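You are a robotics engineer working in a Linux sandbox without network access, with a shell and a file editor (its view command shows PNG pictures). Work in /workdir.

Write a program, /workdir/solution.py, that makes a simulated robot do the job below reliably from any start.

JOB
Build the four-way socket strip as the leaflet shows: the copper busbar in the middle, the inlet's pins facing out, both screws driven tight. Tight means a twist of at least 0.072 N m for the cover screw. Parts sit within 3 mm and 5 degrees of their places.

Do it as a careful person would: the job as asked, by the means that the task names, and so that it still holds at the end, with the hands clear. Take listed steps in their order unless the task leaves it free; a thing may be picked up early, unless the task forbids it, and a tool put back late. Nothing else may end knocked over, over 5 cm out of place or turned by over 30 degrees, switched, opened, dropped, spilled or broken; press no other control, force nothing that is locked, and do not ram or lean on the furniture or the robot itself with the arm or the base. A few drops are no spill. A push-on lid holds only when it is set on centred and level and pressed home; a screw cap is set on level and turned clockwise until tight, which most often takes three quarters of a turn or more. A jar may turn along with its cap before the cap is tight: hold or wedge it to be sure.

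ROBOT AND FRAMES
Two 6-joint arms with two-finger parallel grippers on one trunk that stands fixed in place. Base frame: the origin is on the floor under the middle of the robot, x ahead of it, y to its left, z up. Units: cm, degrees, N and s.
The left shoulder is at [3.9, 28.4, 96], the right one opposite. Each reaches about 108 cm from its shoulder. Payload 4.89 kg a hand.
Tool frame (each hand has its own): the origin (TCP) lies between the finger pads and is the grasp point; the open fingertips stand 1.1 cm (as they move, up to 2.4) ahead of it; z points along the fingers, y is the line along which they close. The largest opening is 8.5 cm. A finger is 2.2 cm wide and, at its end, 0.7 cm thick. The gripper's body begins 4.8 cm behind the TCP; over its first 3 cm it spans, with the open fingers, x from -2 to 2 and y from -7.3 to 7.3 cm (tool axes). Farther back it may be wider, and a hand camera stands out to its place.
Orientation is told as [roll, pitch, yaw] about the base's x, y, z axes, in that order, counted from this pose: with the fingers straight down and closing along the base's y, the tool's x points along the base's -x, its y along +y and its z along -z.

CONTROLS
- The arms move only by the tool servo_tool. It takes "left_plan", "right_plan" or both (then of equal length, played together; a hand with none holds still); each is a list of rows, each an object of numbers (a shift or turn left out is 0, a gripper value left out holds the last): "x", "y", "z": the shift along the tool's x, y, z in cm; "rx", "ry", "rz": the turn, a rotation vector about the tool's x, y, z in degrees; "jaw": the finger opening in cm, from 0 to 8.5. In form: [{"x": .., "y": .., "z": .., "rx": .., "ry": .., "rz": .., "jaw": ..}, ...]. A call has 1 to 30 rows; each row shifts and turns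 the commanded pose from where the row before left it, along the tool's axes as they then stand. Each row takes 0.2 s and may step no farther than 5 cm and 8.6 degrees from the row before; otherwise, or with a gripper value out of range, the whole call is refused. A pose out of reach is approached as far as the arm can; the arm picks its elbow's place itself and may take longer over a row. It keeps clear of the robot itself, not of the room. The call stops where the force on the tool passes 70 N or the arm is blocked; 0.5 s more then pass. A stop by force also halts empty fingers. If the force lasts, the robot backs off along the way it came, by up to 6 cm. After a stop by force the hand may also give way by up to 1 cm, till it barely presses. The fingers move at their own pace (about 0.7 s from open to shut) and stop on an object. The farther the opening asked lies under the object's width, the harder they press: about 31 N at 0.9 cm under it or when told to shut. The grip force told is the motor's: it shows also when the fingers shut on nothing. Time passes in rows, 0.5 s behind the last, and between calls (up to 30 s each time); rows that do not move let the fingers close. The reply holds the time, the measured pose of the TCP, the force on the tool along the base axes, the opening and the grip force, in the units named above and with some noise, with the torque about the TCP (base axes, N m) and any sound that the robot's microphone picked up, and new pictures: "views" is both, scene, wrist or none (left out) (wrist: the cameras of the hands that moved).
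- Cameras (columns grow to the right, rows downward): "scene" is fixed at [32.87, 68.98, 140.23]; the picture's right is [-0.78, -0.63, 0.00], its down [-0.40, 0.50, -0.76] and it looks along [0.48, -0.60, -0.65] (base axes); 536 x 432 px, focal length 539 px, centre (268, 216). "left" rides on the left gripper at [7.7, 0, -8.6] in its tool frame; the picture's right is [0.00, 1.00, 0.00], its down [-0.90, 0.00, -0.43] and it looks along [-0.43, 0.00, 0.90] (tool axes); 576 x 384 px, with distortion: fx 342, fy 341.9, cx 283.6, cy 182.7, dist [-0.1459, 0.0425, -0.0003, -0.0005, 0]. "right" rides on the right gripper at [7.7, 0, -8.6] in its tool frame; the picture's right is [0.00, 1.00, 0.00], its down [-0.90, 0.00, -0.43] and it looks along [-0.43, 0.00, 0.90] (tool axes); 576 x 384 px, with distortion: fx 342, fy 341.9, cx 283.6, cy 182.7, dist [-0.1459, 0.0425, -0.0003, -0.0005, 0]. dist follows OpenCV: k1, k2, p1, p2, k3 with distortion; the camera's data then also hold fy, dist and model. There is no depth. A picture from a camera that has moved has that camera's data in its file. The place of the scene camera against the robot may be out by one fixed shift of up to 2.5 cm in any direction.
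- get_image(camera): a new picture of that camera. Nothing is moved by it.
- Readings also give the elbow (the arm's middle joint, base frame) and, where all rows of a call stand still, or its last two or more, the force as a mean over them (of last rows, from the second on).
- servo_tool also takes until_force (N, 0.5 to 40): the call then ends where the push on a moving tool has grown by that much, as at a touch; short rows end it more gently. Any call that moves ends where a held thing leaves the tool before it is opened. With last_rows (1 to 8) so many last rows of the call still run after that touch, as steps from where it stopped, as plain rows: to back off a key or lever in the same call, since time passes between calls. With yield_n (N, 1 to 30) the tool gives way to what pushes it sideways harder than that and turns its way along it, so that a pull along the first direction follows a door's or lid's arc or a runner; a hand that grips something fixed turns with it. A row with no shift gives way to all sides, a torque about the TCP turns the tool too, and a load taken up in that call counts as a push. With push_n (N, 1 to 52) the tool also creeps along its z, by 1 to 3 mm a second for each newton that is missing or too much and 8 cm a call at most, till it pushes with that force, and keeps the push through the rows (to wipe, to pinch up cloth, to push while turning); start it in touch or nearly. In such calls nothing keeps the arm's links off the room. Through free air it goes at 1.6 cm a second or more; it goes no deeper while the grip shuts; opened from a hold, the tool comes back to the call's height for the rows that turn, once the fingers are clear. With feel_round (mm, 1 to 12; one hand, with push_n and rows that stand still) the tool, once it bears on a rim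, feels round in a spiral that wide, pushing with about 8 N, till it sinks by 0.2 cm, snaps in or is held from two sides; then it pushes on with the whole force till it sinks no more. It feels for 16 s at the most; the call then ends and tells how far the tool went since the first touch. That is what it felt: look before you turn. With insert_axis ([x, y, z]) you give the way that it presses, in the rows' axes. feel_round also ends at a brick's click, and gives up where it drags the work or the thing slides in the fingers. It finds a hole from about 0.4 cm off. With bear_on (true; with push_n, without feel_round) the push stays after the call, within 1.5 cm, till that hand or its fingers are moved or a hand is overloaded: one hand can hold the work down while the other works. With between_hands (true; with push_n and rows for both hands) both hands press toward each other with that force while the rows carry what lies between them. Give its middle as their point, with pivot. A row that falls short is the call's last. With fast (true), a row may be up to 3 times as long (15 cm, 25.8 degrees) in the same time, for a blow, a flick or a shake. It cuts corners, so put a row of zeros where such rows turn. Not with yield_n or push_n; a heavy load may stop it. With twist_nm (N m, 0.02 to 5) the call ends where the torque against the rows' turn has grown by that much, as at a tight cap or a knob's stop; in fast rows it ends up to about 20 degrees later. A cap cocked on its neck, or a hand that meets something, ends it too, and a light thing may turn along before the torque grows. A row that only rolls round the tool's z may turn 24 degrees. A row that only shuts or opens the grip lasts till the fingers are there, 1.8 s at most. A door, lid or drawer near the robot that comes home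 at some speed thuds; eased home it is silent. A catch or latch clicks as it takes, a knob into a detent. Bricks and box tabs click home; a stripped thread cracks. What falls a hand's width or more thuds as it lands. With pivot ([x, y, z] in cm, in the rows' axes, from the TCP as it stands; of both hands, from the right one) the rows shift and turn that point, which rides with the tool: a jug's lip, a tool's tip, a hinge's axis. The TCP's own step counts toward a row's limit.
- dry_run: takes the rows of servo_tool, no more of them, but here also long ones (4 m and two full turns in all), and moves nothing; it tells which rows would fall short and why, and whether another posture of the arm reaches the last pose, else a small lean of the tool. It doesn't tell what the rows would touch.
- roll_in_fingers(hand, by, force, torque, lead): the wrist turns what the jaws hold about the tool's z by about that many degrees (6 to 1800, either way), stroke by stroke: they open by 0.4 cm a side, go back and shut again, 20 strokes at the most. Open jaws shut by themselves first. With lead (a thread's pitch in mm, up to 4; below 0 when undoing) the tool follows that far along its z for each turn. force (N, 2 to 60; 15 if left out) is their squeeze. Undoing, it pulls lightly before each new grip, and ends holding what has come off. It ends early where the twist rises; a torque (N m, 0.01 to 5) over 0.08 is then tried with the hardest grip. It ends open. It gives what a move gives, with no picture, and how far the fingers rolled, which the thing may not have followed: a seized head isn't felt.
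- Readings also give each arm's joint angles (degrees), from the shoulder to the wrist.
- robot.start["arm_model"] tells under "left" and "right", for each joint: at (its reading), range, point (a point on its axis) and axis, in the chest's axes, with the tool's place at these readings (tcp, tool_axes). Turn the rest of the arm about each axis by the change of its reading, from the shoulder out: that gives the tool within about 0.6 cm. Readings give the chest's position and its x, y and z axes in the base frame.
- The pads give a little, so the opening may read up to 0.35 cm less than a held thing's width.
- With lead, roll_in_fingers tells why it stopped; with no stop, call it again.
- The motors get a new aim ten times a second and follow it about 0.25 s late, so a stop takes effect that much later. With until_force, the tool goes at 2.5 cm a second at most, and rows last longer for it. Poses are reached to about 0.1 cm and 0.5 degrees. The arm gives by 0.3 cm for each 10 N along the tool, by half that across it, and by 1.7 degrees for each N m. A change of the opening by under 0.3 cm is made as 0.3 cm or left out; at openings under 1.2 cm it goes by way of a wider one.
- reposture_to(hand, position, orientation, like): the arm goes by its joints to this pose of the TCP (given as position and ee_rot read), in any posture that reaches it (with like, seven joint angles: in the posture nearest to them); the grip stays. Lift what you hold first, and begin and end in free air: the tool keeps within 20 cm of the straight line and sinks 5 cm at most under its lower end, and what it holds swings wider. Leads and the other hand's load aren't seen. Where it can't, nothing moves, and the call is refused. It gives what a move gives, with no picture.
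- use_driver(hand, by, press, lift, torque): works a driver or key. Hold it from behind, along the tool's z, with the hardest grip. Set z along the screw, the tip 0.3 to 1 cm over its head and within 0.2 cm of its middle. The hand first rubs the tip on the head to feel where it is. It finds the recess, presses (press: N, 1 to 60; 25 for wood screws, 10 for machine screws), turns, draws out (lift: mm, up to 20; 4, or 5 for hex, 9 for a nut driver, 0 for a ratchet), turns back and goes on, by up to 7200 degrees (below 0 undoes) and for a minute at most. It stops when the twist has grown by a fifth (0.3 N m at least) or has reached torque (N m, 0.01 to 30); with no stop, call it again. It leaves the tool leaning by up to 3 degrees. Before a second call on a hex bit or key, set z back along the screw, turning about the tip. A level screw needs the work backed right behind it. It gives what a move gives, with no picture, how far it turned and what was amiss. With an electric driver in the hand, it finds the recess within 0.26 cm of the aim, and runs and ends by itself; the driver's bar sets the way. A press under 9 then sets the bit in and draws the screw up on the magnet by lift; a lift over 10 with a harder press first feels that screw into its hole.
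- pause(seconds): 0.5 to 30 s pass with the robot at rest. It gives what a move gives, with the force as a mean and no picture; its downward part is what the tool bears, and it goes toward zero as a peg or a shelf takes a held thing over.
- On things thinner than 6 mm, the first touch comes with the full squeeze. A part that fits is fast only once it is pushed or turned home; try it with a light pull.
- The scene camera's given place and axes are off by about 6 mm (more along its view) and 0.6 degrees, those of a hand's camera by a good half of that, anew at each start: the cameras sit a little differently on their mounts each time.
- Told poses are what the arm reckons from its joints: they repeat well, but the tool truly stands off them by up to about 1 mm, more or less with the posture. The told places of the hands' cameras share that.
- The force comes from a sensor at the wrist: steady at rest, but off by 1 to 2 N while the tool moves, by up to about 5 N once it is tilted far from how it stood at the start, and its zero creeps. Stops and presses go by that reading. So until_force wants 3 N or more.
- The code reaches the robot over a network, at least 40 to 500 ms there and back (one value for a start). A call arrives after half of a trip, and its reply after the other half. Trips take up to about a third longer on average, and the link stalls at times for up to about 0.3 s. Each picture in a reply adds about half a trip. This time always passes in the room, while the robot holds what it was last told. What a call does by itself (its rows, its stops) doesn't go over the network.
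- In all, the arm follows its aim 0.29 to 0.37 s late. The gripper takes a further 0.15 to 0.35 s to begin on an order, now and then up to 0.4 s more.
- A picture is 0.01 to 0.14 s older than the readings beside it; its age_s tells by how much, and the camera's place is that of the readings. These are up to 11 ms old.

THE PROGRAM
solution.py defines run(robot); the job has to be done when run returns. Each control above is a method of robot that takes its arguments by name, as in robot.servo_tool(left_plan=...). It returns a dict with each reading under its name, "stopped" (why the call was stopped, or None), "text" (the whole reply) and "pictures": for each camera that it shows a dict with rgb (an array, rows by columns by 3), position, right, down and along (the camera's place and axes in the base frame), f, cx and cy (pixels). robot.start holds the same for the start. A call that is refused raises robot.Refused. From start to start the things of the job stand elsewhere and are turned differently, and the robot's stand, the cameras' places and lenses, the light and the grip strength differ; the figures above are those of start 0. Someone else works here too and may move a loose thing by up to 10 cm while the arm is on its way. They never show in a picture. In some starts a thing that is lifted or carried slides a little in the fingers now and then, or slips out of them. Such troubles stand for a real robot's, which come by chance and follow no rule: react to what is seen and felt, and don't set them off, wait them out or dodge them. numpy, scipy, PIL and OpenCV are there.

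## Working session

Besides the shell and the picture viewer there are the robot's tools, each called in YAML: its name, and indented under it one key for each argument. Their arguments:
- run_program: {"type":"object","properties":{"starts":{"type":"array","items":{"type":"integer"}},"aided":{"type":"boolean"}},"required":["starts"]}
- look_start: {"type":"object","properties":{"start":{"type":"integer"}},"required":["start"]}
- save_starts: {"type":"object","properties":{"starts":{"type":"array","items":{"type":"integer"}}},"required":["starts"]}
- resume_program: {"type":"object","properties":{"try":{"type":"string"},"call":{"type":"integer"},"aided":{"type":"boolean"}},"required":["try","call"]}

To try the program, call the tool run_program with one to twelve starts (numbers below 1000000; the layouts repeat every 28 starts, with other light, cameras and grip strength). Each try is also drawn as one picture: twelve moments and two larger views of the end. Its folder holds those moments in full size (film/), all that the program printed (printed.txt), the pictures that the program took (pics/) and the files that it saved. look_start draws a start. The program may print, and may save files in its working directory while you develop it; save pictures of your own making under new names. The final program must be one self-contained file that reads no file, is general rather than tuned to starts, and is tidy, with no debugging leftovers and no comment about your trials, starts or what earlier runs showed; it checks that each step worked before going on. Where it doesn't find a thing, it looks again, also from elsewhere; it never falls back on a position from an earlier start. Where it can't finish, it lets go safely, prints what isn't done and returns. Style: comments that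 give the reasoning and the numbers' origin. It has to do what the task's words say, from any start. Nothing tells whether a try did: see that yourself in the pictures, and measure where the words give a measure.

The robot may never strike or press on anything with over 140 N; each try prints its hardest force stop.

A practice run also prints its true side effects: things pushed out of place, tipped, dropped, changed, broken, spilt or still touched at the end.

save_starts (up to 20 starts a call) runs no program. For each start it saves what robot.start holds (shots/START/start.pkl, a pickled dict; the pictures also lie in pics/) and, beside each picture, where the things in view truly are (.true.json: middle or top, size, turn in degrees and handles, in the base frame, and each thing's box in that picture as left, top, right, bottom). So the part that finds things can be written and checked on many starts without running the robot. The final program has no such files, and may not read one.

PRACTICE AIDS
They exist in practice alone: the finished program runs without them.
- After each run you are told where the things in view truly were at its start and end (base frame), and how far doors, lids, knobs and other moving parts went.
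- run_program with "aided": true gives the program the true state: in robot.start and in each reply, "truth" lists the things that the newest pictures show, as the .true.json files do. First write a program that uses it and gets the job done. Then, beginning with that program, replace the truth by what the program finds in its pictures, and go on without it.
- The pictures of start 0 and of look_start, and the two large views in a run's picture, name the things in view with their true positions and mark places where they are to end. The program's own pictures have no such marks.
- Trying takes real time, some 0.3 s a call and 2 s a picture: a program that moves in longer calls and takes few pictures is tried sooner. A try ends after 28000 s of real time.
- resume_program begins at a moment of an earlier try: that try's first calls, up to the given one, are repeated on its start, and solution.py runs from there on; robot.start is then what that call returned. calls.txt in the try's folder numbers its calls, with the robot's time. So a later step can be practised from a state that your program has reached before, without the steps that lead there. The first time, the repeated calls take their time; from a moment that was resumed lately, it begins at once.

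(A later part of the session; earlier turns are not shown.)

View /workdir/tmp/a.png

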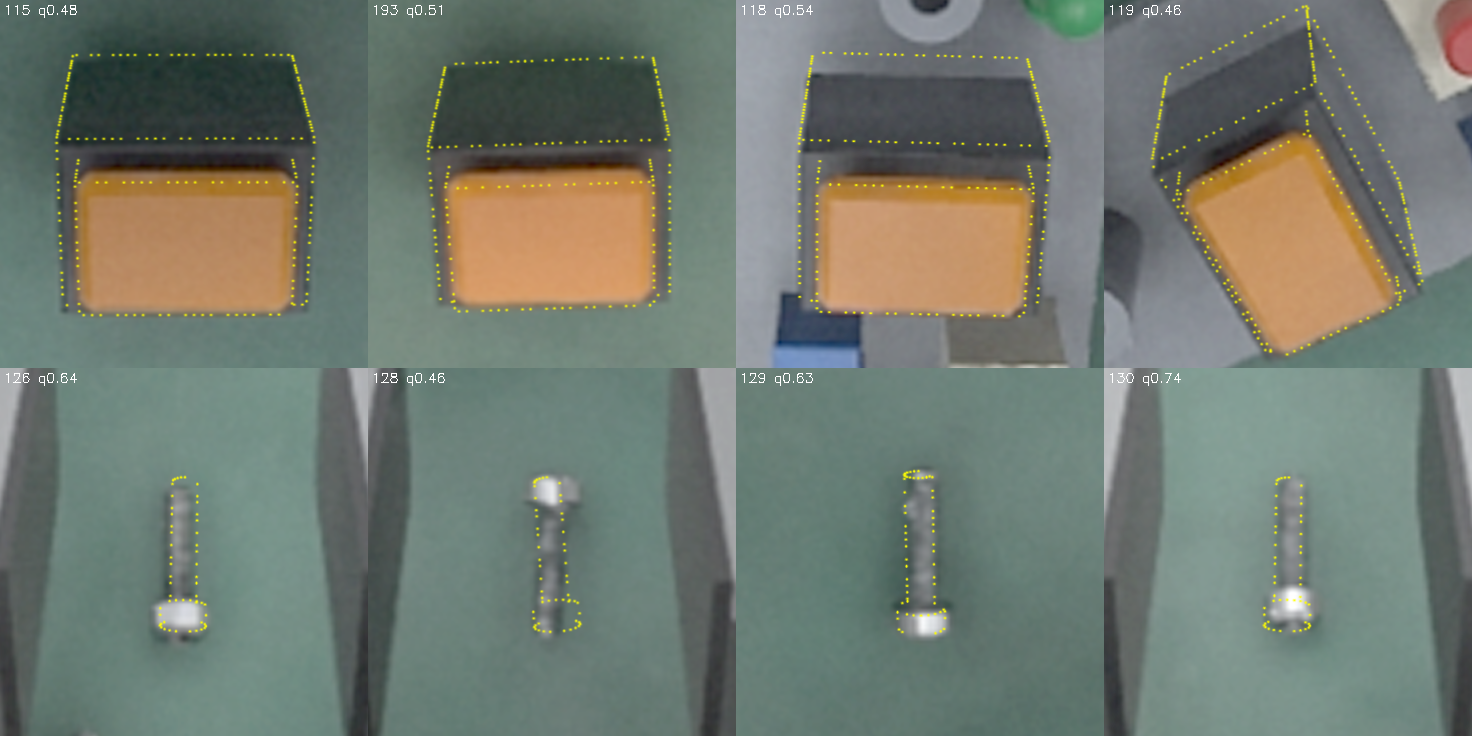

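```bash
cd /workdir; wc -l src/*.py dev/*.py; cat dev/build.sh; cat src/10_geometry.py src/20_shapes.py
```

```text
    93 src/10_geometry.py
   143 src/20_shapes.py
   103 src/30_kinds.py
   313 src/40_views.py
   157 src/50_hands.py
   217 src/60_bench.py
   100 src/70_grasps.py
   227 src/80_worker.py
   268 src/90_job.py
    35 dev/cal0.py
    47 dev/cal1.py
    28 dev/col1.py
    19 dev/col2.py
    29 dev/col3.py
    24 dev/col4.py
    12 dev/crop.py
    81 dev/devtail.py
    45 dev/e1.py
     6 dev/e2.py
    29 dev/e3.py
    22 dev/e7.py
     4 dev/ed.py
    21 dev/handrect.py
    12 dev/held.py
   129 dev/lib0.py
    20 dev/meas1.py
    20 dev/meas2.py
    49 dev/meas3.py
    19 dev/mosaic.py
    35 dev/off.py
    31 dev/plan1.py
    20 dev/rect.py
    13 dev/see.py
    75 dev/shapes0.py
    14 dev/t1.py
    12 dev/t2.py
    18 dev/t3.py
     6 dev/t4.py
    15 dev/t5.py
   110 dev/vis0.py
    14 dev/x1.py
    40 dev/x2.py
     8 dev/x3.py
    33 dev/x4.py
    37 dev/x_common.py
  2753 total
#!/bin/bash
# dev/build.sh [run step]: builds solution.py with dev logging; with arguments, for resuming at that step
cd /workdir; cat src/*.py dev/devtail.py > solution.py
if [ -n "$1" ]; then sed -i "s/^RESUME = None/RESUME = ('$1', $2)/" solution.py; grep "=== step $2\$" runs/$1/log.txt; fi
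if [ -n "$3" ]; then sed -i "s/^STOP = 99/STOP = $3/" solution.py; fi
python3 -m py_compile solution.py; date
import functools
import itertools
import math
from typing import NamedTuple

import cv2
import numpy as np
from scipy import ndimage
from scipy.spatial import ConvexHull
from scipy.spatial.transform import Rotation

# ---------------------------------------------------------------------------------------------
# Poses: 4 x 4 matrices, lengths in cm, angles in degrees
# ---------------------------------------------------------------------------------------------

AXES = X, Y, UP = np.eye(3)
FINGERS_DOWN = np.diag([-1.0, 1.0, -1.0, 1.0])  # the tool's axes at roll = pitch = yaw = 0


def pose(shift=(0, 0, 0), turn=(0, 0, 0)):
    """The pose with this origin and this rotation vector."""
    T = np.eye(4)
    T[:3, :3] = cv2.Rodrigues(np.radians(np.array(turn, float)))[0]
    T[:3, 3] = shift
    return T


def flat(x, y, z, yaw=0.0):
    return pose((x, y, z), (0, 0, yaw))


def framed(x, y, z, origin):
    """The pose with these axes, made exactly square."""
    T = pose(origin)
    left, _, right = np.linalg.svd(np.c_[x, y, z])
    T[:3, :3] = left @ right
    return T


def inverse(T):
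    undone = np.eye(4)
    undone[:3, :3] = T[:3, :3].T
    undone[:3, 3] = -T[:3, :3].T @ T[:3, 3]
    return undone


def apply(T, points):
    return np.asarray(points, float) @ T[:3, :3].T + T[:3, 3]


def shifted(T, by):
    """T moved along the axes of the frame that it is given in."""
    return pose(by) @ T


def raised(T, by):
    return shifted(T, by * UP)


def turned(T, turn, about):
    """T turned by a rotation vector about a point, both in the frame that it is given in."""
    return pose(about, turn) @ pose(-np.asarray(about)) @ T


def rotvec(T):
    return Rotation.from_matrix(T[:3, :3]).as_rotvec(degrees=True)


def yaw_of(T):
    return math.degrees(math.atan2(T[1, 0], T[0, 0]))


def wrap(angle, period=360.0):
    return (angle + period / 2) % period - period / 2


def length(v):
    return np.linalg.norm(v, axis=-1)


def unit(v):
    v = np.asarray(v, float)
    return v / np.maximum(length(v), 1e-9)[..., None]


def angle_between(a, b):
    return math.degrees(math.acos(np.clip(unit(a) @ unit(b), -1, 1)))


def turn_between(a, b):
    """The shortest rotation vector that takes direction a to direction b."""
    axis = np.cross(a, b)
    return angle_between(a, b) * (unit(axis) if length(axis) > 1e-6 else X)


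# ---------------------------------------------------------------------------------------------
# Colours
# ---------------------------------------------------------------------------------------------

# A colour is told relative to the bench's green mat around it, which cancels the light and the
# camera's cast: (log red/green, log blue/green, log brightness). Each paint is a line through
# this space, measured from faces in shadow to faces in glare, and a tolerance of its hue.
PAINTS = {
    "mat": (0.07, [(0, 0, -0.7), (0, 0, 0.1), (0.04, 0.02, 0.3)]),
    "black": (0.09, [(0, 0, -1.0), (-0.05, -0.02, -1.5), (0.07, 0.05, -1.9), (0.1, 0.05, -1.1), (0.35, 0.16, -0.9),
                     (0.35, 0.16, -0.1)]),
    "grey": (0.06, [(0.25, 0.15, -0.7), (0.31, 0.2, -0.2), (0.32, 0.18, 0.6)]),
    "white": (0.07, [(0.22, 0.12, -0.1), (0.33, 0.16, 0.6), (0.33, 0.14, 1.2)]),
    "steel": (0.07, [(0.2, 0.09, -0.5), (0.25, 0.12, 0.2), (0.33, 0.15, 0.8)]),
    "cream": (0.06, [(0.3, -0.05, -0.3), (0.35, -0.03, 0.2), (0.44, 0.01, 0.65), (0.41, 0.03, 1.0)]),
    "brass": (0.11, [(0.85, -1.15, -1.1), (0.75, -0.75, -0.7), (0.35, -0.65, -0.6), (0.55, -0.45, 0.2),
                     (0.4, -0.27, 0.8)]),
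    "copper": (0.10, [(1.2, -0.6, -1.1), (0.68, -0.43, -0.9), (0.95, -0.3, -0.1), (0.72, -0.15, 0.3),
                      (0.6, -0.12, 0.7)]),
    "wood": (0.10, [(0.6, -0.5, -1.5), (0.95, -0.3, -0.7), (0.75, -0.14, -0.2), (0.62, -0.04, 0.05),
                    (0.6, -0.12, -0.5), (0.65, -0.2, -1.0)]),
    "red": (0.15, [(1.9, 0, -1.4), (1.4, -0.04, -0.8), (1.8, 0.05, -0.2), (1.3, 0.11, 0.25), (1.0, 0.1, 0.45)]),
    "orange": (0.12, [(1.0, -1.4, -0.6), (0.91, -1.15, 0.15), (0.85, -0.7, 0.45), (0.75, -0.42, 0.65)]),
    "yellow": (0.15, [(0.62, -2.0, -0.9), (0.62, -1.7, -0.1), (0.55, -0.7, 0.55)]),
    "blue": (0.14, [(-0.45, 0.62, -1.1), (-0.45, 0.65, -0.5), (-0.2, 0.62, 0.15), (0, 0.52, 0.5)]),
    "green": (0.12, [(-0.95, -0.53, -1.1), (-0.85, -0.52, -0.55), (-0.5, -0.38, -0.05), (-0.3, -0.25, 0.2)]),
}
PAINT_NUMBER = {name: number for number, name in enumerate(PAINTS)}
COLOUR_LOW, COLOUR_STEP, COLOUR_CELLS = np.array([-1.3, -2.2, -2.0]), np.array([0.04, 0.04, 0.1]), (88, 80, 34)


def paint_table():
    """How well each cell of the colour space goes with each paint, from 0 to 1."""
    cells = COLOUR_LOW + COLOUR_STEP * np.indices(COLOUR_CELLS).reshape(3, -1).T
    table = []
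    for hue_tolerance, line in PAINTS.values():
        scale = 1 / np.array([hue_tolerance, hue_tolerance, 0.15])
        nearest = np.inf
        for a, b in zip(line * scale, line[1:] * scale):
            along = np.clip((cells * scale - a) @ (b - a) / length(b - a) ** 2, 0, 1)
            nearest = np.minimum(nearest, length(cells * scale - a - along[:, None] * (b - a)))
        table.append(1 / (1 + (nearest / 1.6) ** 4))
    return np.array(table, np.float32)


PAINT_TABLE = paint_table()


# ---------------------------------------------------------------------------------------------
# Shapes, built of upright prisms
# ---------------------------------------------------------------------------------------------


def oblong(sx, sy, x=0.0, y=0.0):
    return np.array([[-sx, -sy], [sx, -sy], [sx, sy], [-sx, sy]]) / 2 + (x, y)


def disc(diameter, x=0.0, y=0.0, corners=20):
    angle = (np.arange(corners) + 0.5) * 2 * np.pi / corners
    return diameter / 2 * np.c_[np.cos(angle), np.sin(angle)] + (x, y)


def sides(outline):
    """Start, end and outward normal of each side of an anticlockwise outline."""
    ends = np.roll(outline, -1, axis=0)
    along = unit(ends - outline)
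    return list(zip(outline, ends, np.c_[along[:, 1], -along[:, 0], np.zeros(len(along))]))


class Solid:
    """A body of prisms, each (outline, height of foot, height of top, ...)."""

    def __init__(self, prisms):
        self.planes, self.corners = [], []
        for outline, foot, top, *_ in prisms:
            normals = np.array([normal for _, _, normal in sides(outline)])
            self.planes.append((np.vstack([normals, UP, -UP]),
                                np.r_[(normals[:, :2] * outline).sum(1), top, -foot]))
            self.corners.append(np.array([[*corner, z] for z in (foot, top) for corner in outline]))
        self.hull = np.vstack(self.corners)
        self.middle = (self.hull.min(0) + self.hull.max(0)) / 2
        self.radius = length(self.hull - self.middle).max()

    def contains(self, points):
        return np.any([(points @ normals.T < offsets).all(1) for normals, offsets in self.planes], axis=0)

    def hides(self, points, eye):
        """Which lines of sight from `points` to `eye` pass through the body."""
        hidden = np.zeros(len(points), bool)
        sight = unit(eye - points)
        near = np.flatnonzero(length(np.cross(self.middle - points, sight)) < self.radius)
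        for normals, offsets in self.planes if len(near) else ():
            gap = offsets - 0.02 - points[near] @ normals.T
            rate = (eye - points[near]) @ normals.T + 1e-12
            enter = np.where(rate < 0, gap / rate, 0).max(1)
            leave = np.where(rate > 0, gap / rate, 1).min(1)
            hidden[near] |= np.maximum(enter, 0) < np.minimum(leave, 1)
        return hidden


class Shape(Solid):
    """A painted body with points along its edges. A hole is (outline, height of its rim)."""

    SPACING = 0.1
    ROUNDING = 0.07  # radius of the moulded edges

    def __init__(self, prisms, holes=()):
        super().__init__(prisms)
        edges = []
        for outline, foot, top, paint in prisms:
            walls = sides(outline)
            for k, (a, b, out) in enumerate(walls):
                edges += self._edge([*a, top], [*b, top], out, UP, paint)
                edges += self._edge([*a, foot], [*b, foot], out, -UP, paint)
                edges += self._edge([*a, foot], [*a, top], out, walls[k - 1][2], paint, smooth=len(walls) > 8)
        for outline, rim in holes:
            for a, b, out in sides(outline):
                edges += self._edge([*a, rim], [*b, rim], UP, UP, prisms[0][3], brighter=out)
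        edges = np.array(edges)
        points, _, face1, face2 = np.split(edges[:, :12], 4, axis=1)
        # Where two prisms join, an edge of one is no edge of the whole.
        edges = edges[~self.contains(points + 0.02 * face1 - 0.01 * face2)
                      & ~self.contains(points + 0.02 * face2 - 0.01 * face1)]
        self.points, self.tangents, self.face1, self.face2, self.brighter = np.split(edges[:, :15], 5, axis=1)
        self.smooth, self.paint = edges[:, 15] > 0, edges[:, 16].astype(int)
        self.rank = np.arange(len(edges)) * 0.618034 % 1  # thins the points out evenly from afar

    def _edge(self, a, b, face1, face2, paint, smooth=False, brighter=(0, 0, 0)):
        a, b = np.array(a, float), np.array(b, float)
        count = max(1, round(length(b - a) / self.SPACING))
        rest = np.r_[unit(b - a), face1, face2, brighter, smooth, PAINT_NUMBER[paint]]
        return [np.r_[a + (k + 0.5) / count * (b - a), rest] for k in range(count)]

    def facing(self, eye, share):
        """That share of the edge points which face `eye`, and which of them lie on an outline."""
        sight = eye - self.points
        front1, front2 = (sight * self.face1).sum(1) > 0, (sight * self.face2).sum(1) > 0
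        outline = front1 != front2
        index = np.flatnonzero(np.where(self.smooth, outline, front1 | front2) & (self.rank < share))
        index = index[~self.hides(self.points[index], eye)]
        return index, outline[index]
```

```bash
cd /workdir; cat src/30_kinds.py src/40_views.py
```

```text
# ---------------------------------------------------------------------------------------------
# The things of the job. Sizes were measured in close-up pictures; the origin is the middle of
# the foot, and x runs along the strip, away from the inlet.
# ---------------------------------------------------------------------------------------------


def handle(size, x, z, yaw=0):
    """A box by which a thing may be gripped: its pose, in which y is the closing line, and size."""
    return flat(x, 0, z, yaw), np.array(size, float)


class Kind(Shape):
    """A sort of thing.

    period:  the turn about its z after which it is the same again
    lies_on: the sides on which it can lie, the usual one first
    handles: where it may be gripped, best first; by default its first prism, either way
    """

    def __init__(self, name, prisms, holes=(), period=180, lies_on=(-UP,), handles=None):
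        super().__init__(prisms, holes)
        self.name, self.period = name, period
        self.paints = sorted({PAINT_NUMBER[paint] for _, _, top, paint in prisms if top >= prisms[0][2]})
        sx, sy, sz = np.ptp(self.corners[0], axis=0)
        self.handles = handles or [handle((sx, sy, sz), 0, sz / 2), handle((sy, sx, sz), 0, sz / 2, 90)]
        self.rests = [self._resting_on(side) for side in lies_on]

    def alike(self, T):
        """All poses in which it looks as it does at T."""
        return [T @ flat(0, 0, 0, yaw) for yaw in range(0, 360, self.period)]

    def _resting_on(self, side):
        """Its pose over the origin when it lies on the stable face nearest to that side."""
        faces = ConvexHull(self.hull).equations
        depth = faces[:, :3] @ self.middle + faces[:, 3]
        under = self.middle - depth[:, None] * faces[:, :3]
        stable = faces[(under @ faces[:, :3].T + faces[:, 3] < 0.02).all(1), :3]
        T = pose(turn=turn_between(stable[np.argmax(stable @ side)], -UP))
        return shifted(T, -np.r_[apply(T, self.middle)[:2], apply(T, self.hull)[:, 2].min()])


SOCKETS = (-1.8, 2.6, 7.0, 11.4)
SCREW_HOLES = (-6.2, 14.8)
RACK_GROOVES = (-3.6, 0, 3.6)
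PLATE_TOP, POCKET_FLOOR, RECESS_FLOOR = 1.0, 0.4, 2.0
COVER_SEAT, STRIP_TOP = 0.7, 3.7
BLOCK_FLOOR, BLOCK_TOP = 0.8, 5.2
SCREW_LENGTH = 2.3
FOOT_OR_SIDE = (-UP, X, Y)
COVER_HOLES = ([oblong(2.3, 3.08, -9.2), disc(0.86, -12.2, -1.3), disc(0.92, -6.2, -1.7)]
               + [disc(0.52, x) for x in SCREW_HOLES]
               + [oblong(0.77, 0.28, x, y) for x in SOCKETS for y in (-1.1, 0, 1.1)])

BASE = Kind(
    "base", [(oblong(32, 5.4), 0, PLATE_TOP, "grey")] + [(disc(1.2, x), PLATE_TOP, 3.4, "grey") for x in SCREW_HOLES],
    [(outline, PLATE_TOP) for outline in
     [oblong(1.66, 2.86, -15), oblong(1.46, 1.26, -12.2, 1.3), oblong(1.46, 1.66, -12.2, -1.3),
      oblong(2.26, 3.06, -9.2), disc(1.26, -6.2, -1.7)]
     + [oblong(14.26, 0.66, 4.8, y) for y in (-1.4, 0, 1.4)]
     + [oblong(3.06, 0.36, x, y) for x in SOCKETS for y in (-2.2, 2.2)]]
    + [(disc(0.44, x), 3.4) for x in SCREW_HOLES],
    period=360, handles=[handle((3, 5.4, 1), x, 0.5) for x in (0, -3, 3, -6, 6)])
COPPER, BRASS = [Kind(
    f"{metal} busbar",
    [(oblong(14.2, 0.22), 0, 1.6, metal)] + [(oblong(1, 0.6, x), 0, 1.6, metal) for x in (-6.6, -2.2, 2.2, 6.6)],
    lies_on=(-UP, Y), handles=[handle((2.4, 0.22, 1.6), x, 0.8) for x in (0, -4.4, 4.4)])
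    for metal in ("copper", "brass")]
INSERT = Kind(
    "insert", [(oblong(4, 4.7), 1.8, 2.3, "black")] + [(oblong(3, 0.3, 0, y), 0, 1.8, "black") for y in (-2.2, 2.2)],
    [(oblong(2.66, 3.06), 2.3)] + [(oblong(0.7, 0.22, 0, y), RECESS_FLOOR) for y in (-1.1, 0, 1.1)],
    lies_on=(*FOOT_OR_SIDE, UP), handles=[handle((3, 4.7, 2.3), 0, 1.15), handle((4.7, 4, 0.5), 0, 2.05, 90)])
SHUTTER = Kind("shutter", [(oblong(2.6, 3), 0, 0.95, "red")], lies_on=FOOT_OR_SIDE)
SURGE_BLOCK = Kind("surge block", [(oblong(1.4, 1.2), 0, 2.2, "blue")], lies_on=FOOT_OR_SIDE)
CUTOUT = Kind("cutout", [(oblong(1.4, 1.6), 0, 2.6, "cream"), (disc(0.7), 2.6, 3.7, "red")], lies_on=FOOT_OR_SIDE)
LENS = Kind("pilot lens", [(disc(1.2), 0, 2.3, "green"), (disc(0.76), 2.3, 3.5, "green")], period=18, lies_on=(-UP, X),
            handles=[handle((1.2, 1.2, 2.3), 0, 1.15, yaw) for yaw in range(0, 180, 18)])
ROCKER = Kind("rocker", [(oblong(2.2, 3), 0, 3.1, "black"), (oblong(1.7, 2.5), 3.1, 3.8, "orange")],
              lies_on=(*FOOT_OR_SIDE, UP))
INLET = Kind(  # its pins are on the -x face, and its three brass tabs on top lie toward +x
    "inlet", [(oblong(1.6, 2.8), 0, 2.4, "black")] + [(oblong(0.5, 0.2, 0.35, y), 2.4, 2.45, "brass")
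                                                     for y in (-0.75, 0, 0.75)],
    period=360, lies_on=(*FOOT_OR_SIDE, -X, -Y, UP))
COVER = Kind("cover", [(oblong(32.5, 5.9), 0, 3, "white")], [(outline, 3) for outline in COVER_HOLES], period=360,
             lies_on=(-UP, Y, -Y, UP), handles=[handle((3, 5.9, 3), x, 1.5) for x in (0, -4, 4, -8, 8)])
STRIP = Kind(  # the base with its cover on
    "strip", [(oblong(32.5, 5.9), COVER_SEAT, STRIP_TOP, "white"), (oblong(32, 5.4), 0, COVER_SEAT, "grey"),
              (oblong(1.7, 2.5, -9.2), STRIP_TOP, 4.2, "orange"), (disc(0.7, -12.2, -1.3), STRIP_TOP, 4.1, "red"),
              (disc(0.76, -6.2, -1.7), STRIP_TOP, 3.9, "green")],
    [(outline, STRIP_TOP) for outline in COVER_HOLES], period=360)
SCREW = Kind(  # the origin is its tip
    "screw", [(disc(0.7), 2, SCREW_LENGTH, "steel"), (disc(0.4), 0, 2, "steel")], period=18, lies_on=(X,),
    handles=[handle((0.7, 0.7, 0.3), 0, 2.15)])
DRIVER = Kind(  # the origin is its tip
    "screwdriver", [(disc(2.56, corners=6), 8.7, 14.1, "yellow"), (disc(1.9), 6.9, 8.1, "black"),
                    (disc(0.5), 0.3, 6.9, "steel")],
    period=60, lies_on=(X,),
    handles=[handle((1.3, 2.22, 5.4), 0, 11.4, yaw) for yaw in (30, 90, 150)] + [handle((0.6, 2.56, 5.4), 0, 11.4)])
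DRIVER_BLOCK = Kind("screwdriver's block", [(oblong(6.8, 6.8), 0, BLOCK_TOP, "wood")], [(disc(0.56), BLOCK_TOP)],
                    period=90)
SCREW_BLOCK = Kind("screw block", [(oblong(9, 5), 0, 1.2, "wood")], [(disc(0.45, x), 1.2) for x in (-2.25, 2.25)])
RACK = Kind("busbar rack", [(oblong(16.5, 10), 0, 1, "wood")], [(oblong(14.3, 0.66, 0, y), 1) for y in RACK_GROOVES])


# ---------------------------------------------------------------------------------------------
# Seeing: models are laid over the hand cameras' pictures and pulled onto the edges there
# ---------------------------------------------------------------------------------------------

# Spreads (shifts, then turns) by which a fit may move a thing.
ON_BENCH = (1, 1, 0.005, 0.01, 0.01, 20)
ANY_HEIGHT = (1, 1, 0.5, 0.01, 0.01, 20)
ANY_POSE = (1, 1, 1, 15, 15, 20)


def tip_reach(opening):
    """How far the fingertips stand ahead of the TCP; they swing on links 5.7 cm long."""
    return 2.4 - 5.7 + math.sqrt(5.7 ** 2 - ((opening - 1.3) / 2) ** 2)


def finger_boxes(opening, margin=0.0):
    """Pads, their backings, knuckles and links in the tool frame, as the other hand sees them."""
    tip = tip_reach(opening)
    boxes = [(2.2, 0, 0.7, 3.75, 0), (1.6, 0.7, 1.35, 3.75, 0.55), (3, 0, 3.3, 6, 3.7), (4, 1, 3.9, 11, 5.6)]
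    return [(oblong(width + 2 * margin, outer - inner + 2 * margin, 0, side * (opening + inner + outer) / 2),
             tip - back - margin, tip - front + margin)
            for width, inner, outer, back, front in boxes for side in (-1, 1)]


def told_camera(picture):
    return framed(picture["right"], picture["down"], picture["along"], picture["position"])


class View:
    """A picture of a hand's camera."""

    def __init__(self, picture, hand):
        self.picture, self.hand = picture, hand
        self.told = told_camera(picture)
        self.tool = self.told @ inverse(hand.told_mount) @ hand.offset
        self.fingers = Solid(finger_boxes(hand.opening + 0.3, 0.15) + [(oblong(4.4, 9), -9, -4.4)])
        self.image = cv2.GaussianBlur(picture["rgb"].astype(np.float32), (0, 0), 0.7)
        self.height, self.width = self.image.shape[:2]
        self.colours = self._colour_cells()

    def _colour_cells(self):
        red, green, blue = np.moveaxis(np.log(self.image + 8), 2, 0)
        colour = np.dstack([red - green, blue - green, (red + green + blue) / 3])
        mat = (colour[..., 0] < -0.2) & (colour[..., 1] < 0.1) & (green > 3.6)
        usual = np.median(colour[mat], axis=0) if mat.sum() > 500 else np.array([-0.35, -0.14, 4.5])
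        mat &= (np.abs(colour - usual) < (0.15, 0.1, 0.8)).all(2)
        # Shadows and glare change slowly over the bench, so the mat's brightness is taken locally.
        sums = cv2.blur(np.dstack([mat * (colour[..., 2] - usual[2]), mat]), (121, 121))
        colour -= usual
        colour[..., 2] -= sums[..., 0] / (sums[..., 1] + 0.02)
        cell = np.round((colour - COLOUR_LOW) / COLOUR_STEP).astype(int)
        return np.ravel_multi_index(np.moveaxis(cell, 2, 0), COLOUR_CELLS, mode="clip").astype(np.int32)

    @property
    def camera(self):
        return self.told @ self.hand.mount_error

    def pixels(self, points):
        seen = apply(inverse(self.camera), points)
        x, y = np.moveaxis(seen[..., :2] / np.maximum(seen[..., 2:], 0.1), -1, 0)
        k1, k2, p1, p2, k3 = self.picture["dist"]
        r = np.minimum(x * x + y * y, 2.0)  # the lens model only holds as far as the corners
        radial = 1 + r * (k1 + r * (k2 + r * k3))
        u = x * radial + 2 * p1 * x * y + p2 * (r + 2 * x * x)
        v = y * radial + 2 * p2 * x * y + p1 * (r + 2 * y * y)
        return np.stack([self.picture["f"] * u + self.picture["cx"], self.picture["fy"] * v + self.picture["cy"]], -1)

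    def shows(self, points, others=()):
        """Which points lie in the picture with neither the fingers nor `others` in front."""
        pixels = self.pixels(points)
        shown = ((pixels > 4) & (pixels < (self.width - 5, self.height - 5))).all(1)
        for solid, T in [(self.fingers, self.tool), *others]:
            back = inverse(T)
            shown[shown] = ~solid.hides(apply(back, points[shown]), apply(back, self.camera[:3, 3]))
        return shown

    def covered_by(self, others):
        """Mask of the pixels that belong to these things, with a seam of 2 pixels."""
        mask = np.zeros((self.height, self.width), np.uint8)
        for solid, T in others:
            for corners in solid.corners:
                a, b = np.split(apply(T, corners), 2)
                for part in np.linspace(0, 0.75, 4):  # in pieces, since the lens bends long edges
                    ring = np.vstack([c + share * (np.roll(c, 1, 0) - c) for c in (a, b) for share in (part, part + 0.25)])
                    cv2.fillConvexPoly(mask, cv2.convexHull(np.round(self.pixels(ring)).astype(np.int32)), 1)
        return cv2.dilate(mask, np.ones((5, 5), np.uint8)) > 0

    def paint_at(self, pixels, paint):
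        u, v = np.moveaxis(np.round(pixels).astype(int), -1, 0)
        return PAINT_TABLE[paint, self.colours[np.clip(v, 0, self.height - 1), np.clip(u, 0, self.width - 1)]]


class Edges:
    """The edge points of a shape that one view shows, about three pixels apart."""

    def __init__(self, view, shape, T, others=()):
        self.view, self.shape = view, shape
        eye = apply(inverse(T), view.camera[:3, 3])
        self.pixels_per_cm = view.picture["f"] / length(eye - shape.middle)
        index, outline = shape.facing(eye, self.pixels_per_cm * shape.SPACING / 2.5)
        shown = view.shows(apply(T, shape.points[index]), others)
        self.index, self.outline = index[shown], outline[shown]

    def match(self, T, reach, by_paint=False):
        """Seeks each point's edge up to `reach` pixels across it.

        By paint, only the outline is sought, as the place where the thing's colour ends: that is
        coarse, but is not led astray by other edges. Returns the points, the pixels that each moves
        across its edge per cm of shift, the pixels that it has to move, and how sure that is.
        """
        view, shape, index = self.view, self.shape, self.index
        points = apply(T, shape.points[index])
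        at = view.pixels(points)
        rates = np.stack([view.pixels(points + 0.01 * axis) - at for axis in AXES], -1) / 0.01 @ T[:3, :3]
        along = unit(np.einsum("npk,nk->np", rates, shape.tangents[index]))
        across = np.c_[-along[:, 1], along[:, 0]]
        rate = np.einsum("npk,np->nk", rates, across)
        outward = np.where(self.outline[:, None], (shape.face1 + shape.face2)[index], shape.brighter[index])
        side = np.sign((rate * outward).sum(1))[:, None]
        # A rounded edge's outline lies inside that of a sharp one.
        inset = sum(np.abs((rate * face[index]).sum(1)) for face in (shape.face1, shape.face2)) - length(rate)
        at = at - (shape.ROUNDING * inset * (self.outline & ~shape.smooth[index]))[:, None] * side * across
        steps = np.arange(-reach - 1, reach + 1.1, 0.5)
        lines = at[:, None] + steps[:, None] * across[:, None]
        lines = np.stack([lines + k * along[:, None] for k in (-1, 0, 1)]).astype(np.float32)
        paint = shape.paint[index, None]
        self.painted = view.paint_at(at[:, None] - side[..., None] * across[:, None] * [[0.8], [1.6], [2.6]], paint).max(1)
        if by_paint:
            profile = ndimage.gaussian_filter1d(view.paint_at(lines, paint).mean(0), 1.5, axis=1)
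            slope = np.maximum(-side * (profile[:, 2:] - profile[:, :-2]), 0) * self.outline[:, None] * 50
        else:
            profile = sum(cv2.remap(view.image, line, None, cv2.INTER_CUBIC) for line in lines) / 3
            change = profile[:, 2:] - profile[:, :-2]
            hole = (side != 0) & ~self.outline[:, None]  # a hole is darker than its rim
            slope = np.where(hole, np.maximum(side * change.sum(2) / math.sqrt(3), 0), length(change))
        before, slope, after, steps = slope[:, :-2], slope[:, 1:-1], slope[:, 2:], steps[2:-2]
        peak = (slope >= before) & (slope > after)
        best = np.arange(len(index)), np.argmax(peak * np.sqrt(slope) * np.exp(-0.5 * (steps / reach) ** 2), axis=1)
        between = 0.5 * (before - after)[best] / np.minimum((before - 2 * slope + after)[best], -1e-6)
        sure = peak[best] * np.clip((slope[best] - 2) / 8, 0, 1)  # the grain makes slopes of about 2
        return points, rate @ T[:3, :3].T, steps[best[1]] + 0.5 * np.clip(between, -1, 1), sure


def pose_rates(points, rate, frame):
    """Pixels per cm and per degree when the points shift and turn in the given frame."""
    turn = np.radians(np.cross(points - frame[:3, 3], rate))
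    return np.hstack([rate @ frame[:3, :3], turn @ frame[:3, :3]])


def robust_step(rates, misses, sure, reach, spread, so_far, worth=150):
    """Least squares that discounts stray edges and holds the sum of the steps to `spread`."""
    stiffness = 1 / np.square(spread)
    sure = sure * min(1, worth / len(sure))  # neighbouring points err alike, so more tell no more
    step = np.zeros(len(spread))
    for _ in range(5):
        weight = sure / (1 + ((misses - rates @ step) / (0.25 * reach)) ** 2)
        step = np.linalg.solve(rates.T @ (rates * weight[:, None]) + np.diag(stiffness),
                               rates.T @ (weight * misses) - stiffness * so_far)
    return step


def fit(shape, T, views, spread=ON_BENCH, others=(), doubt=0.0, frame=None):
    """The pose near T in which the shape lies on the pictures' edges, and how well, from 0 to 1.

    `doubt` is how many cm T may be off. `spread` is told in `frame`, or about the shape's middle.
    """
    frame = pose(apply(T, shape.middle)) if frame is None else frame
    rounds = [(doubt * share, True) for share in (1, 1, 0.6, 0.4) if doubt]
    rounds += [(0.15, False), (0.1, False), (0, False), (0, False)]
    so_far, edges = np.zeros(6), []
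    for number, (slack, by_paint) in enumerate(rounds):
        if number % 2 == 0:
            edges = [e for e in (Edges(view, shape, T, others) for view in views) if len(e.index) > 8]
        if not edges:
            return T, 0.0
        reach = max(2, min(25, round(slack * max(e.pixels_per_cm for e in edges))))
        points, rate, misses, sure = map(np.concatenate, zip(*[e.match(T, reach, by_paint) for e in edges]))
        step = robust_step(pose_rates(points, rate, frame), misses, sure, reach, spread, so_far)
        T = frame @ pose(step[:3], step[3:]) @ inverse(frame) @ T
        frame = frame @ pose(step[:3])
        so_far += step
    outline = np.concatenate([e.outline for e in edges])
    found = sure / (1 + (misses / np.maximum(0.9, 0.045 * length(rate))) ** 4)
    painted = np.concatenate([e.painted for e in edges])
    return T, float(np.average(np.where(outline, found * painted, found), weights=np.where(outline, 1, 0.5)))


def tabs_in_place(T, views):
    """The inlet's pose, turned round if its brass tabs show at the other end of its top."""
    def shine(T):
        tabs = apply(T, [corners.mean(0) for corners in INLET.corners[1:]])
        return sum(view.paint_at(view.pixels(tabs), PAINT_NUMBER["brass"]) @ view.shows(tabs) for view in views)

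    return max(T, T @ flat(0, 0, 0, 180), key=shine) if T[2, 2] > 0.9 else T


def calibrate(hand, shape, T, views):
    """Sets the error of the camera's mount so that all views put the shape in one place.

    The arm errs by up to 1 mm with its posture, so each view may shift the shape by that much.
    Returns the place and the share of edges that agree to within a pixel.
    """
    spread = (1, 1, 0.001, 0.01, 0.01, 5) + (0.5, 0.5, 0.8, 0.6, 0.6, 0.6) + (0.15,) * 3 * len(views)
    so_far = np.zeros(len(spread))
    for reach, by_paint in [(25, True), (20, True), (12, True), (8, True), (5, False), (3, False)] + 3 * [(2, False)]:
        matches = []
        for view, own, shift in zip(views, np.eye(len(views)), so_far[12:].reshape(-1, 3)):
            edges = Edges(view, shape, shifted(T, shift))
            if len(edges.index) > 8:
                points, rate, misses, sure = edges.match(shifted(T, shift), reach, by_paint)
                rates = [pose_rates(points, rate, T), -pose_rates(points, rate, view.camera), np.kron(own, rate)]
                matches.append((np.hstack(rates), misses, sure))
        rates, misses, sure = map(np.concatenate, zip(*matches))
        step = robust_step(rates, misses, sure, reach, spread, so_far, 900)
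        T = T @ pose(step[:3], step[3:6])
        hand.mount_error = hand.mount_error @ pose(step[6:9], step[9:12])
        so_far += step
    return T, float(np.mean(sure * (np.abs(misses) < 1)))


def find_fingers(views):
    """By how much the wide open fingers stand off the told tool, in its axes.

    Each fingertip turns a light strip toward the camera, 0.51 by 3.41 cm, whose edges are sought.
    """
    view, across, along = views[0], 8.52 / 2 + np.array([0.15, 0.66]), tip_reach(8.52) - np.array([3.72, 0.31])
    edges = ([(1.1, side * y, z) for side in (-1, 1) for y in across for z in np.linspace(*along, 14)[1:-1]],
             [(1.1, side * y, z) for side in (-1, 1) for y in np.linspace(*across, 8)[1:-1] for z in along])
    slopes = [sum(np.sqrt(length(cv2.Sobel(view.image, -1, *order))) for view in views) for order in ((1, 0), (0, 1))]
    best = np.zeros(3)
    for step in (0.04, 0.01):
        shifts = best + step * np.array([*itertools.product(range(-7, 8), repeat=3)])
        places = [view.pixels(apply(view.tool, points + shifts[:, None])).astype(np.float32) for points in edges]
        best = shifts[np.argmax(sum(cv2.remap(slope, at, None, cv2.INTER_CUBIC).mean(1)
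                                    for slope, at in zip(slopes, places)))]
    return best


def grid_over(area, cell):
    return np.stack(np.meshgrid(np.arange(*area[0], cell), np.arange(*area[1], cell), indexing="ij"), -1)


def paint_signs(views, points, paints, others):
    """Each view's sign of these paints at a grid of points; NaN where it shows `others` or nothing."""
    flat_points = points.reshape(-1, 3)
    signs = np.full((len(views), len(flat_points)), np.nan, np.float32)
    for sign, view in zip(signs, views):
        shown = view.shows(flat_points)
        pixels = view.pixels(flat_points[shown])
        covered = view.covered_by(others)[tuple(np.round(pixels[:, ::-1].T).astype(int))]
        sign[shown] = np.where(covered, np.nan, np.max([view.paint_at(pixels, paint) for paint in paints], axis=0))
    return signs.reshape(-1, *points.shape[:-1])


def likely_places(kind, rest, views, area, floor, others, count):
    """Poses at which the bench, seen from above, shows a patch of that kind's size and colour.

    `floor` gives the height under points, and NaN where nothing can lie.
    """
    size = np.ptp(apply(rest, kind.hull), axis=0)[:2]
    cell = 0.2 if size.min() < 1.5 else 0.3 if size.min() < 5 else 0.5
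    grid = grid_over(area, cell)
    level = apply(rest, kind.corners[0])[:, 2].max()
    signs = paint_signs(views, np.dstack([grid, np.nan_to_num(floor(grid)) + level - 0.1]), kind.paints, others)
    # What lies at another height shows at other places from view to view, hence the least sign.
    mean = np.nansum(signs, 0) / np.maximum(np.isfinite(signs).sum(0), 1)
    patch = (mean + np.nan_to_num(np.fmin.reduce(signs))).astype(np.float32) / 2
    half = int(length(size) / 2 / cell) + 4
    offsets = cell * np.stack(np.mgrid[-half:half + 1, -half:half + 1], -1)
    yaws = np.linspace(0, 180, max(6, int(3 * size.max())), endpoint=False)
    answers = []
    for yaw in yaws:
        outside = (np.abs(offsets @ flat(0, 0, 0, yaw)[:2, :2]) - size / 2).max(2) / cell
        inner, rim = np.clip(0.5 - outside, 0, 1), (outside > 1) & (outside < 3.5)
        answers.append(cv2.filter2D(patch, -1, inner / inner.sum() - 0.7 * rim / rim.sum()))
    answer = np.max(answers, 0) * np.isfinite(floor(grid))
    places = []
    while len(places) < count and answer.max() > 0.08:
        peak = np.unravel_index(np.argmax(answer), answer.shape)
        places.append(flat(*grid[peak], floor(grid[peak]), yaws[np.argmax([a[peak] for a in answers])]))
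        answer[(np.abs((grid - grid[peak]) @ places[-1][:2, :2]) < 0.6 * size + 0.6).all(2)] = 0
    return places


def mat_around(footprint, size, views, others):
    """The share of bare mat in what the views show closely around a footprint of that size."""
    ring = apply(footprint, [(*point, 0) for a, b, _ in sides(oblong(*size + 1.2)) for point in np.linspace(a, b, 6)])
    signs = [view.paint_at(view.pixels(ring), PAINT_NUMBER["mat"])[view.shows(ring, others)] for view in views]
    return np.mean(np.concatenate([[1.0], *signs]) > 0.08)


def search(kind, rests, views, area, floor, others, count, spread=ON_BENCH):
    """Fits of that kind at its `count` likeliest places for each way to lie, as (quality, pose).

    Unless it is sought on the bench only, just the things of its own colour are masked.
    """
    masked = [(other, T) for other, T in others if spread is ON_BENCH or set(other.paints) & set(kind.paints)]
    fits = []
    for rest in rests:
        size = np.ptp(apply(rest, kind.hull), axis=0)[:2]
        period = kind.period if abs(rest[2, 2]) > 0.9 else 360
        step = 180 if size.max() > 1.7 * size.min() else 45
        for place in likely_places(kind, rest, views, area, floor, masked, count):
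            near = sorted((view for view in views if view.shows(apply(place, [0.5 * UP]), others)[0]),
                          key=lambda view: length(view.camera[:3, 3] - place[:3, 3]))[:3]
            for yaw in range(0, period, step):
                T, quality = fit(kind, place @ flat(0, 0, 0, yaw) @ rest, near, spread, others, doubt=0.8)
                if kind is SCREW and spread is ON_BENCH:  # the edges of the leaflet and of labels look like one
                    quality *= np.interp(mat_around(T @ inverse(rest), size, near, [*others, (kind, T)]), (0.5, 0.85), (0.2, 1))
                fits.append((quality, T))
    return fits
```

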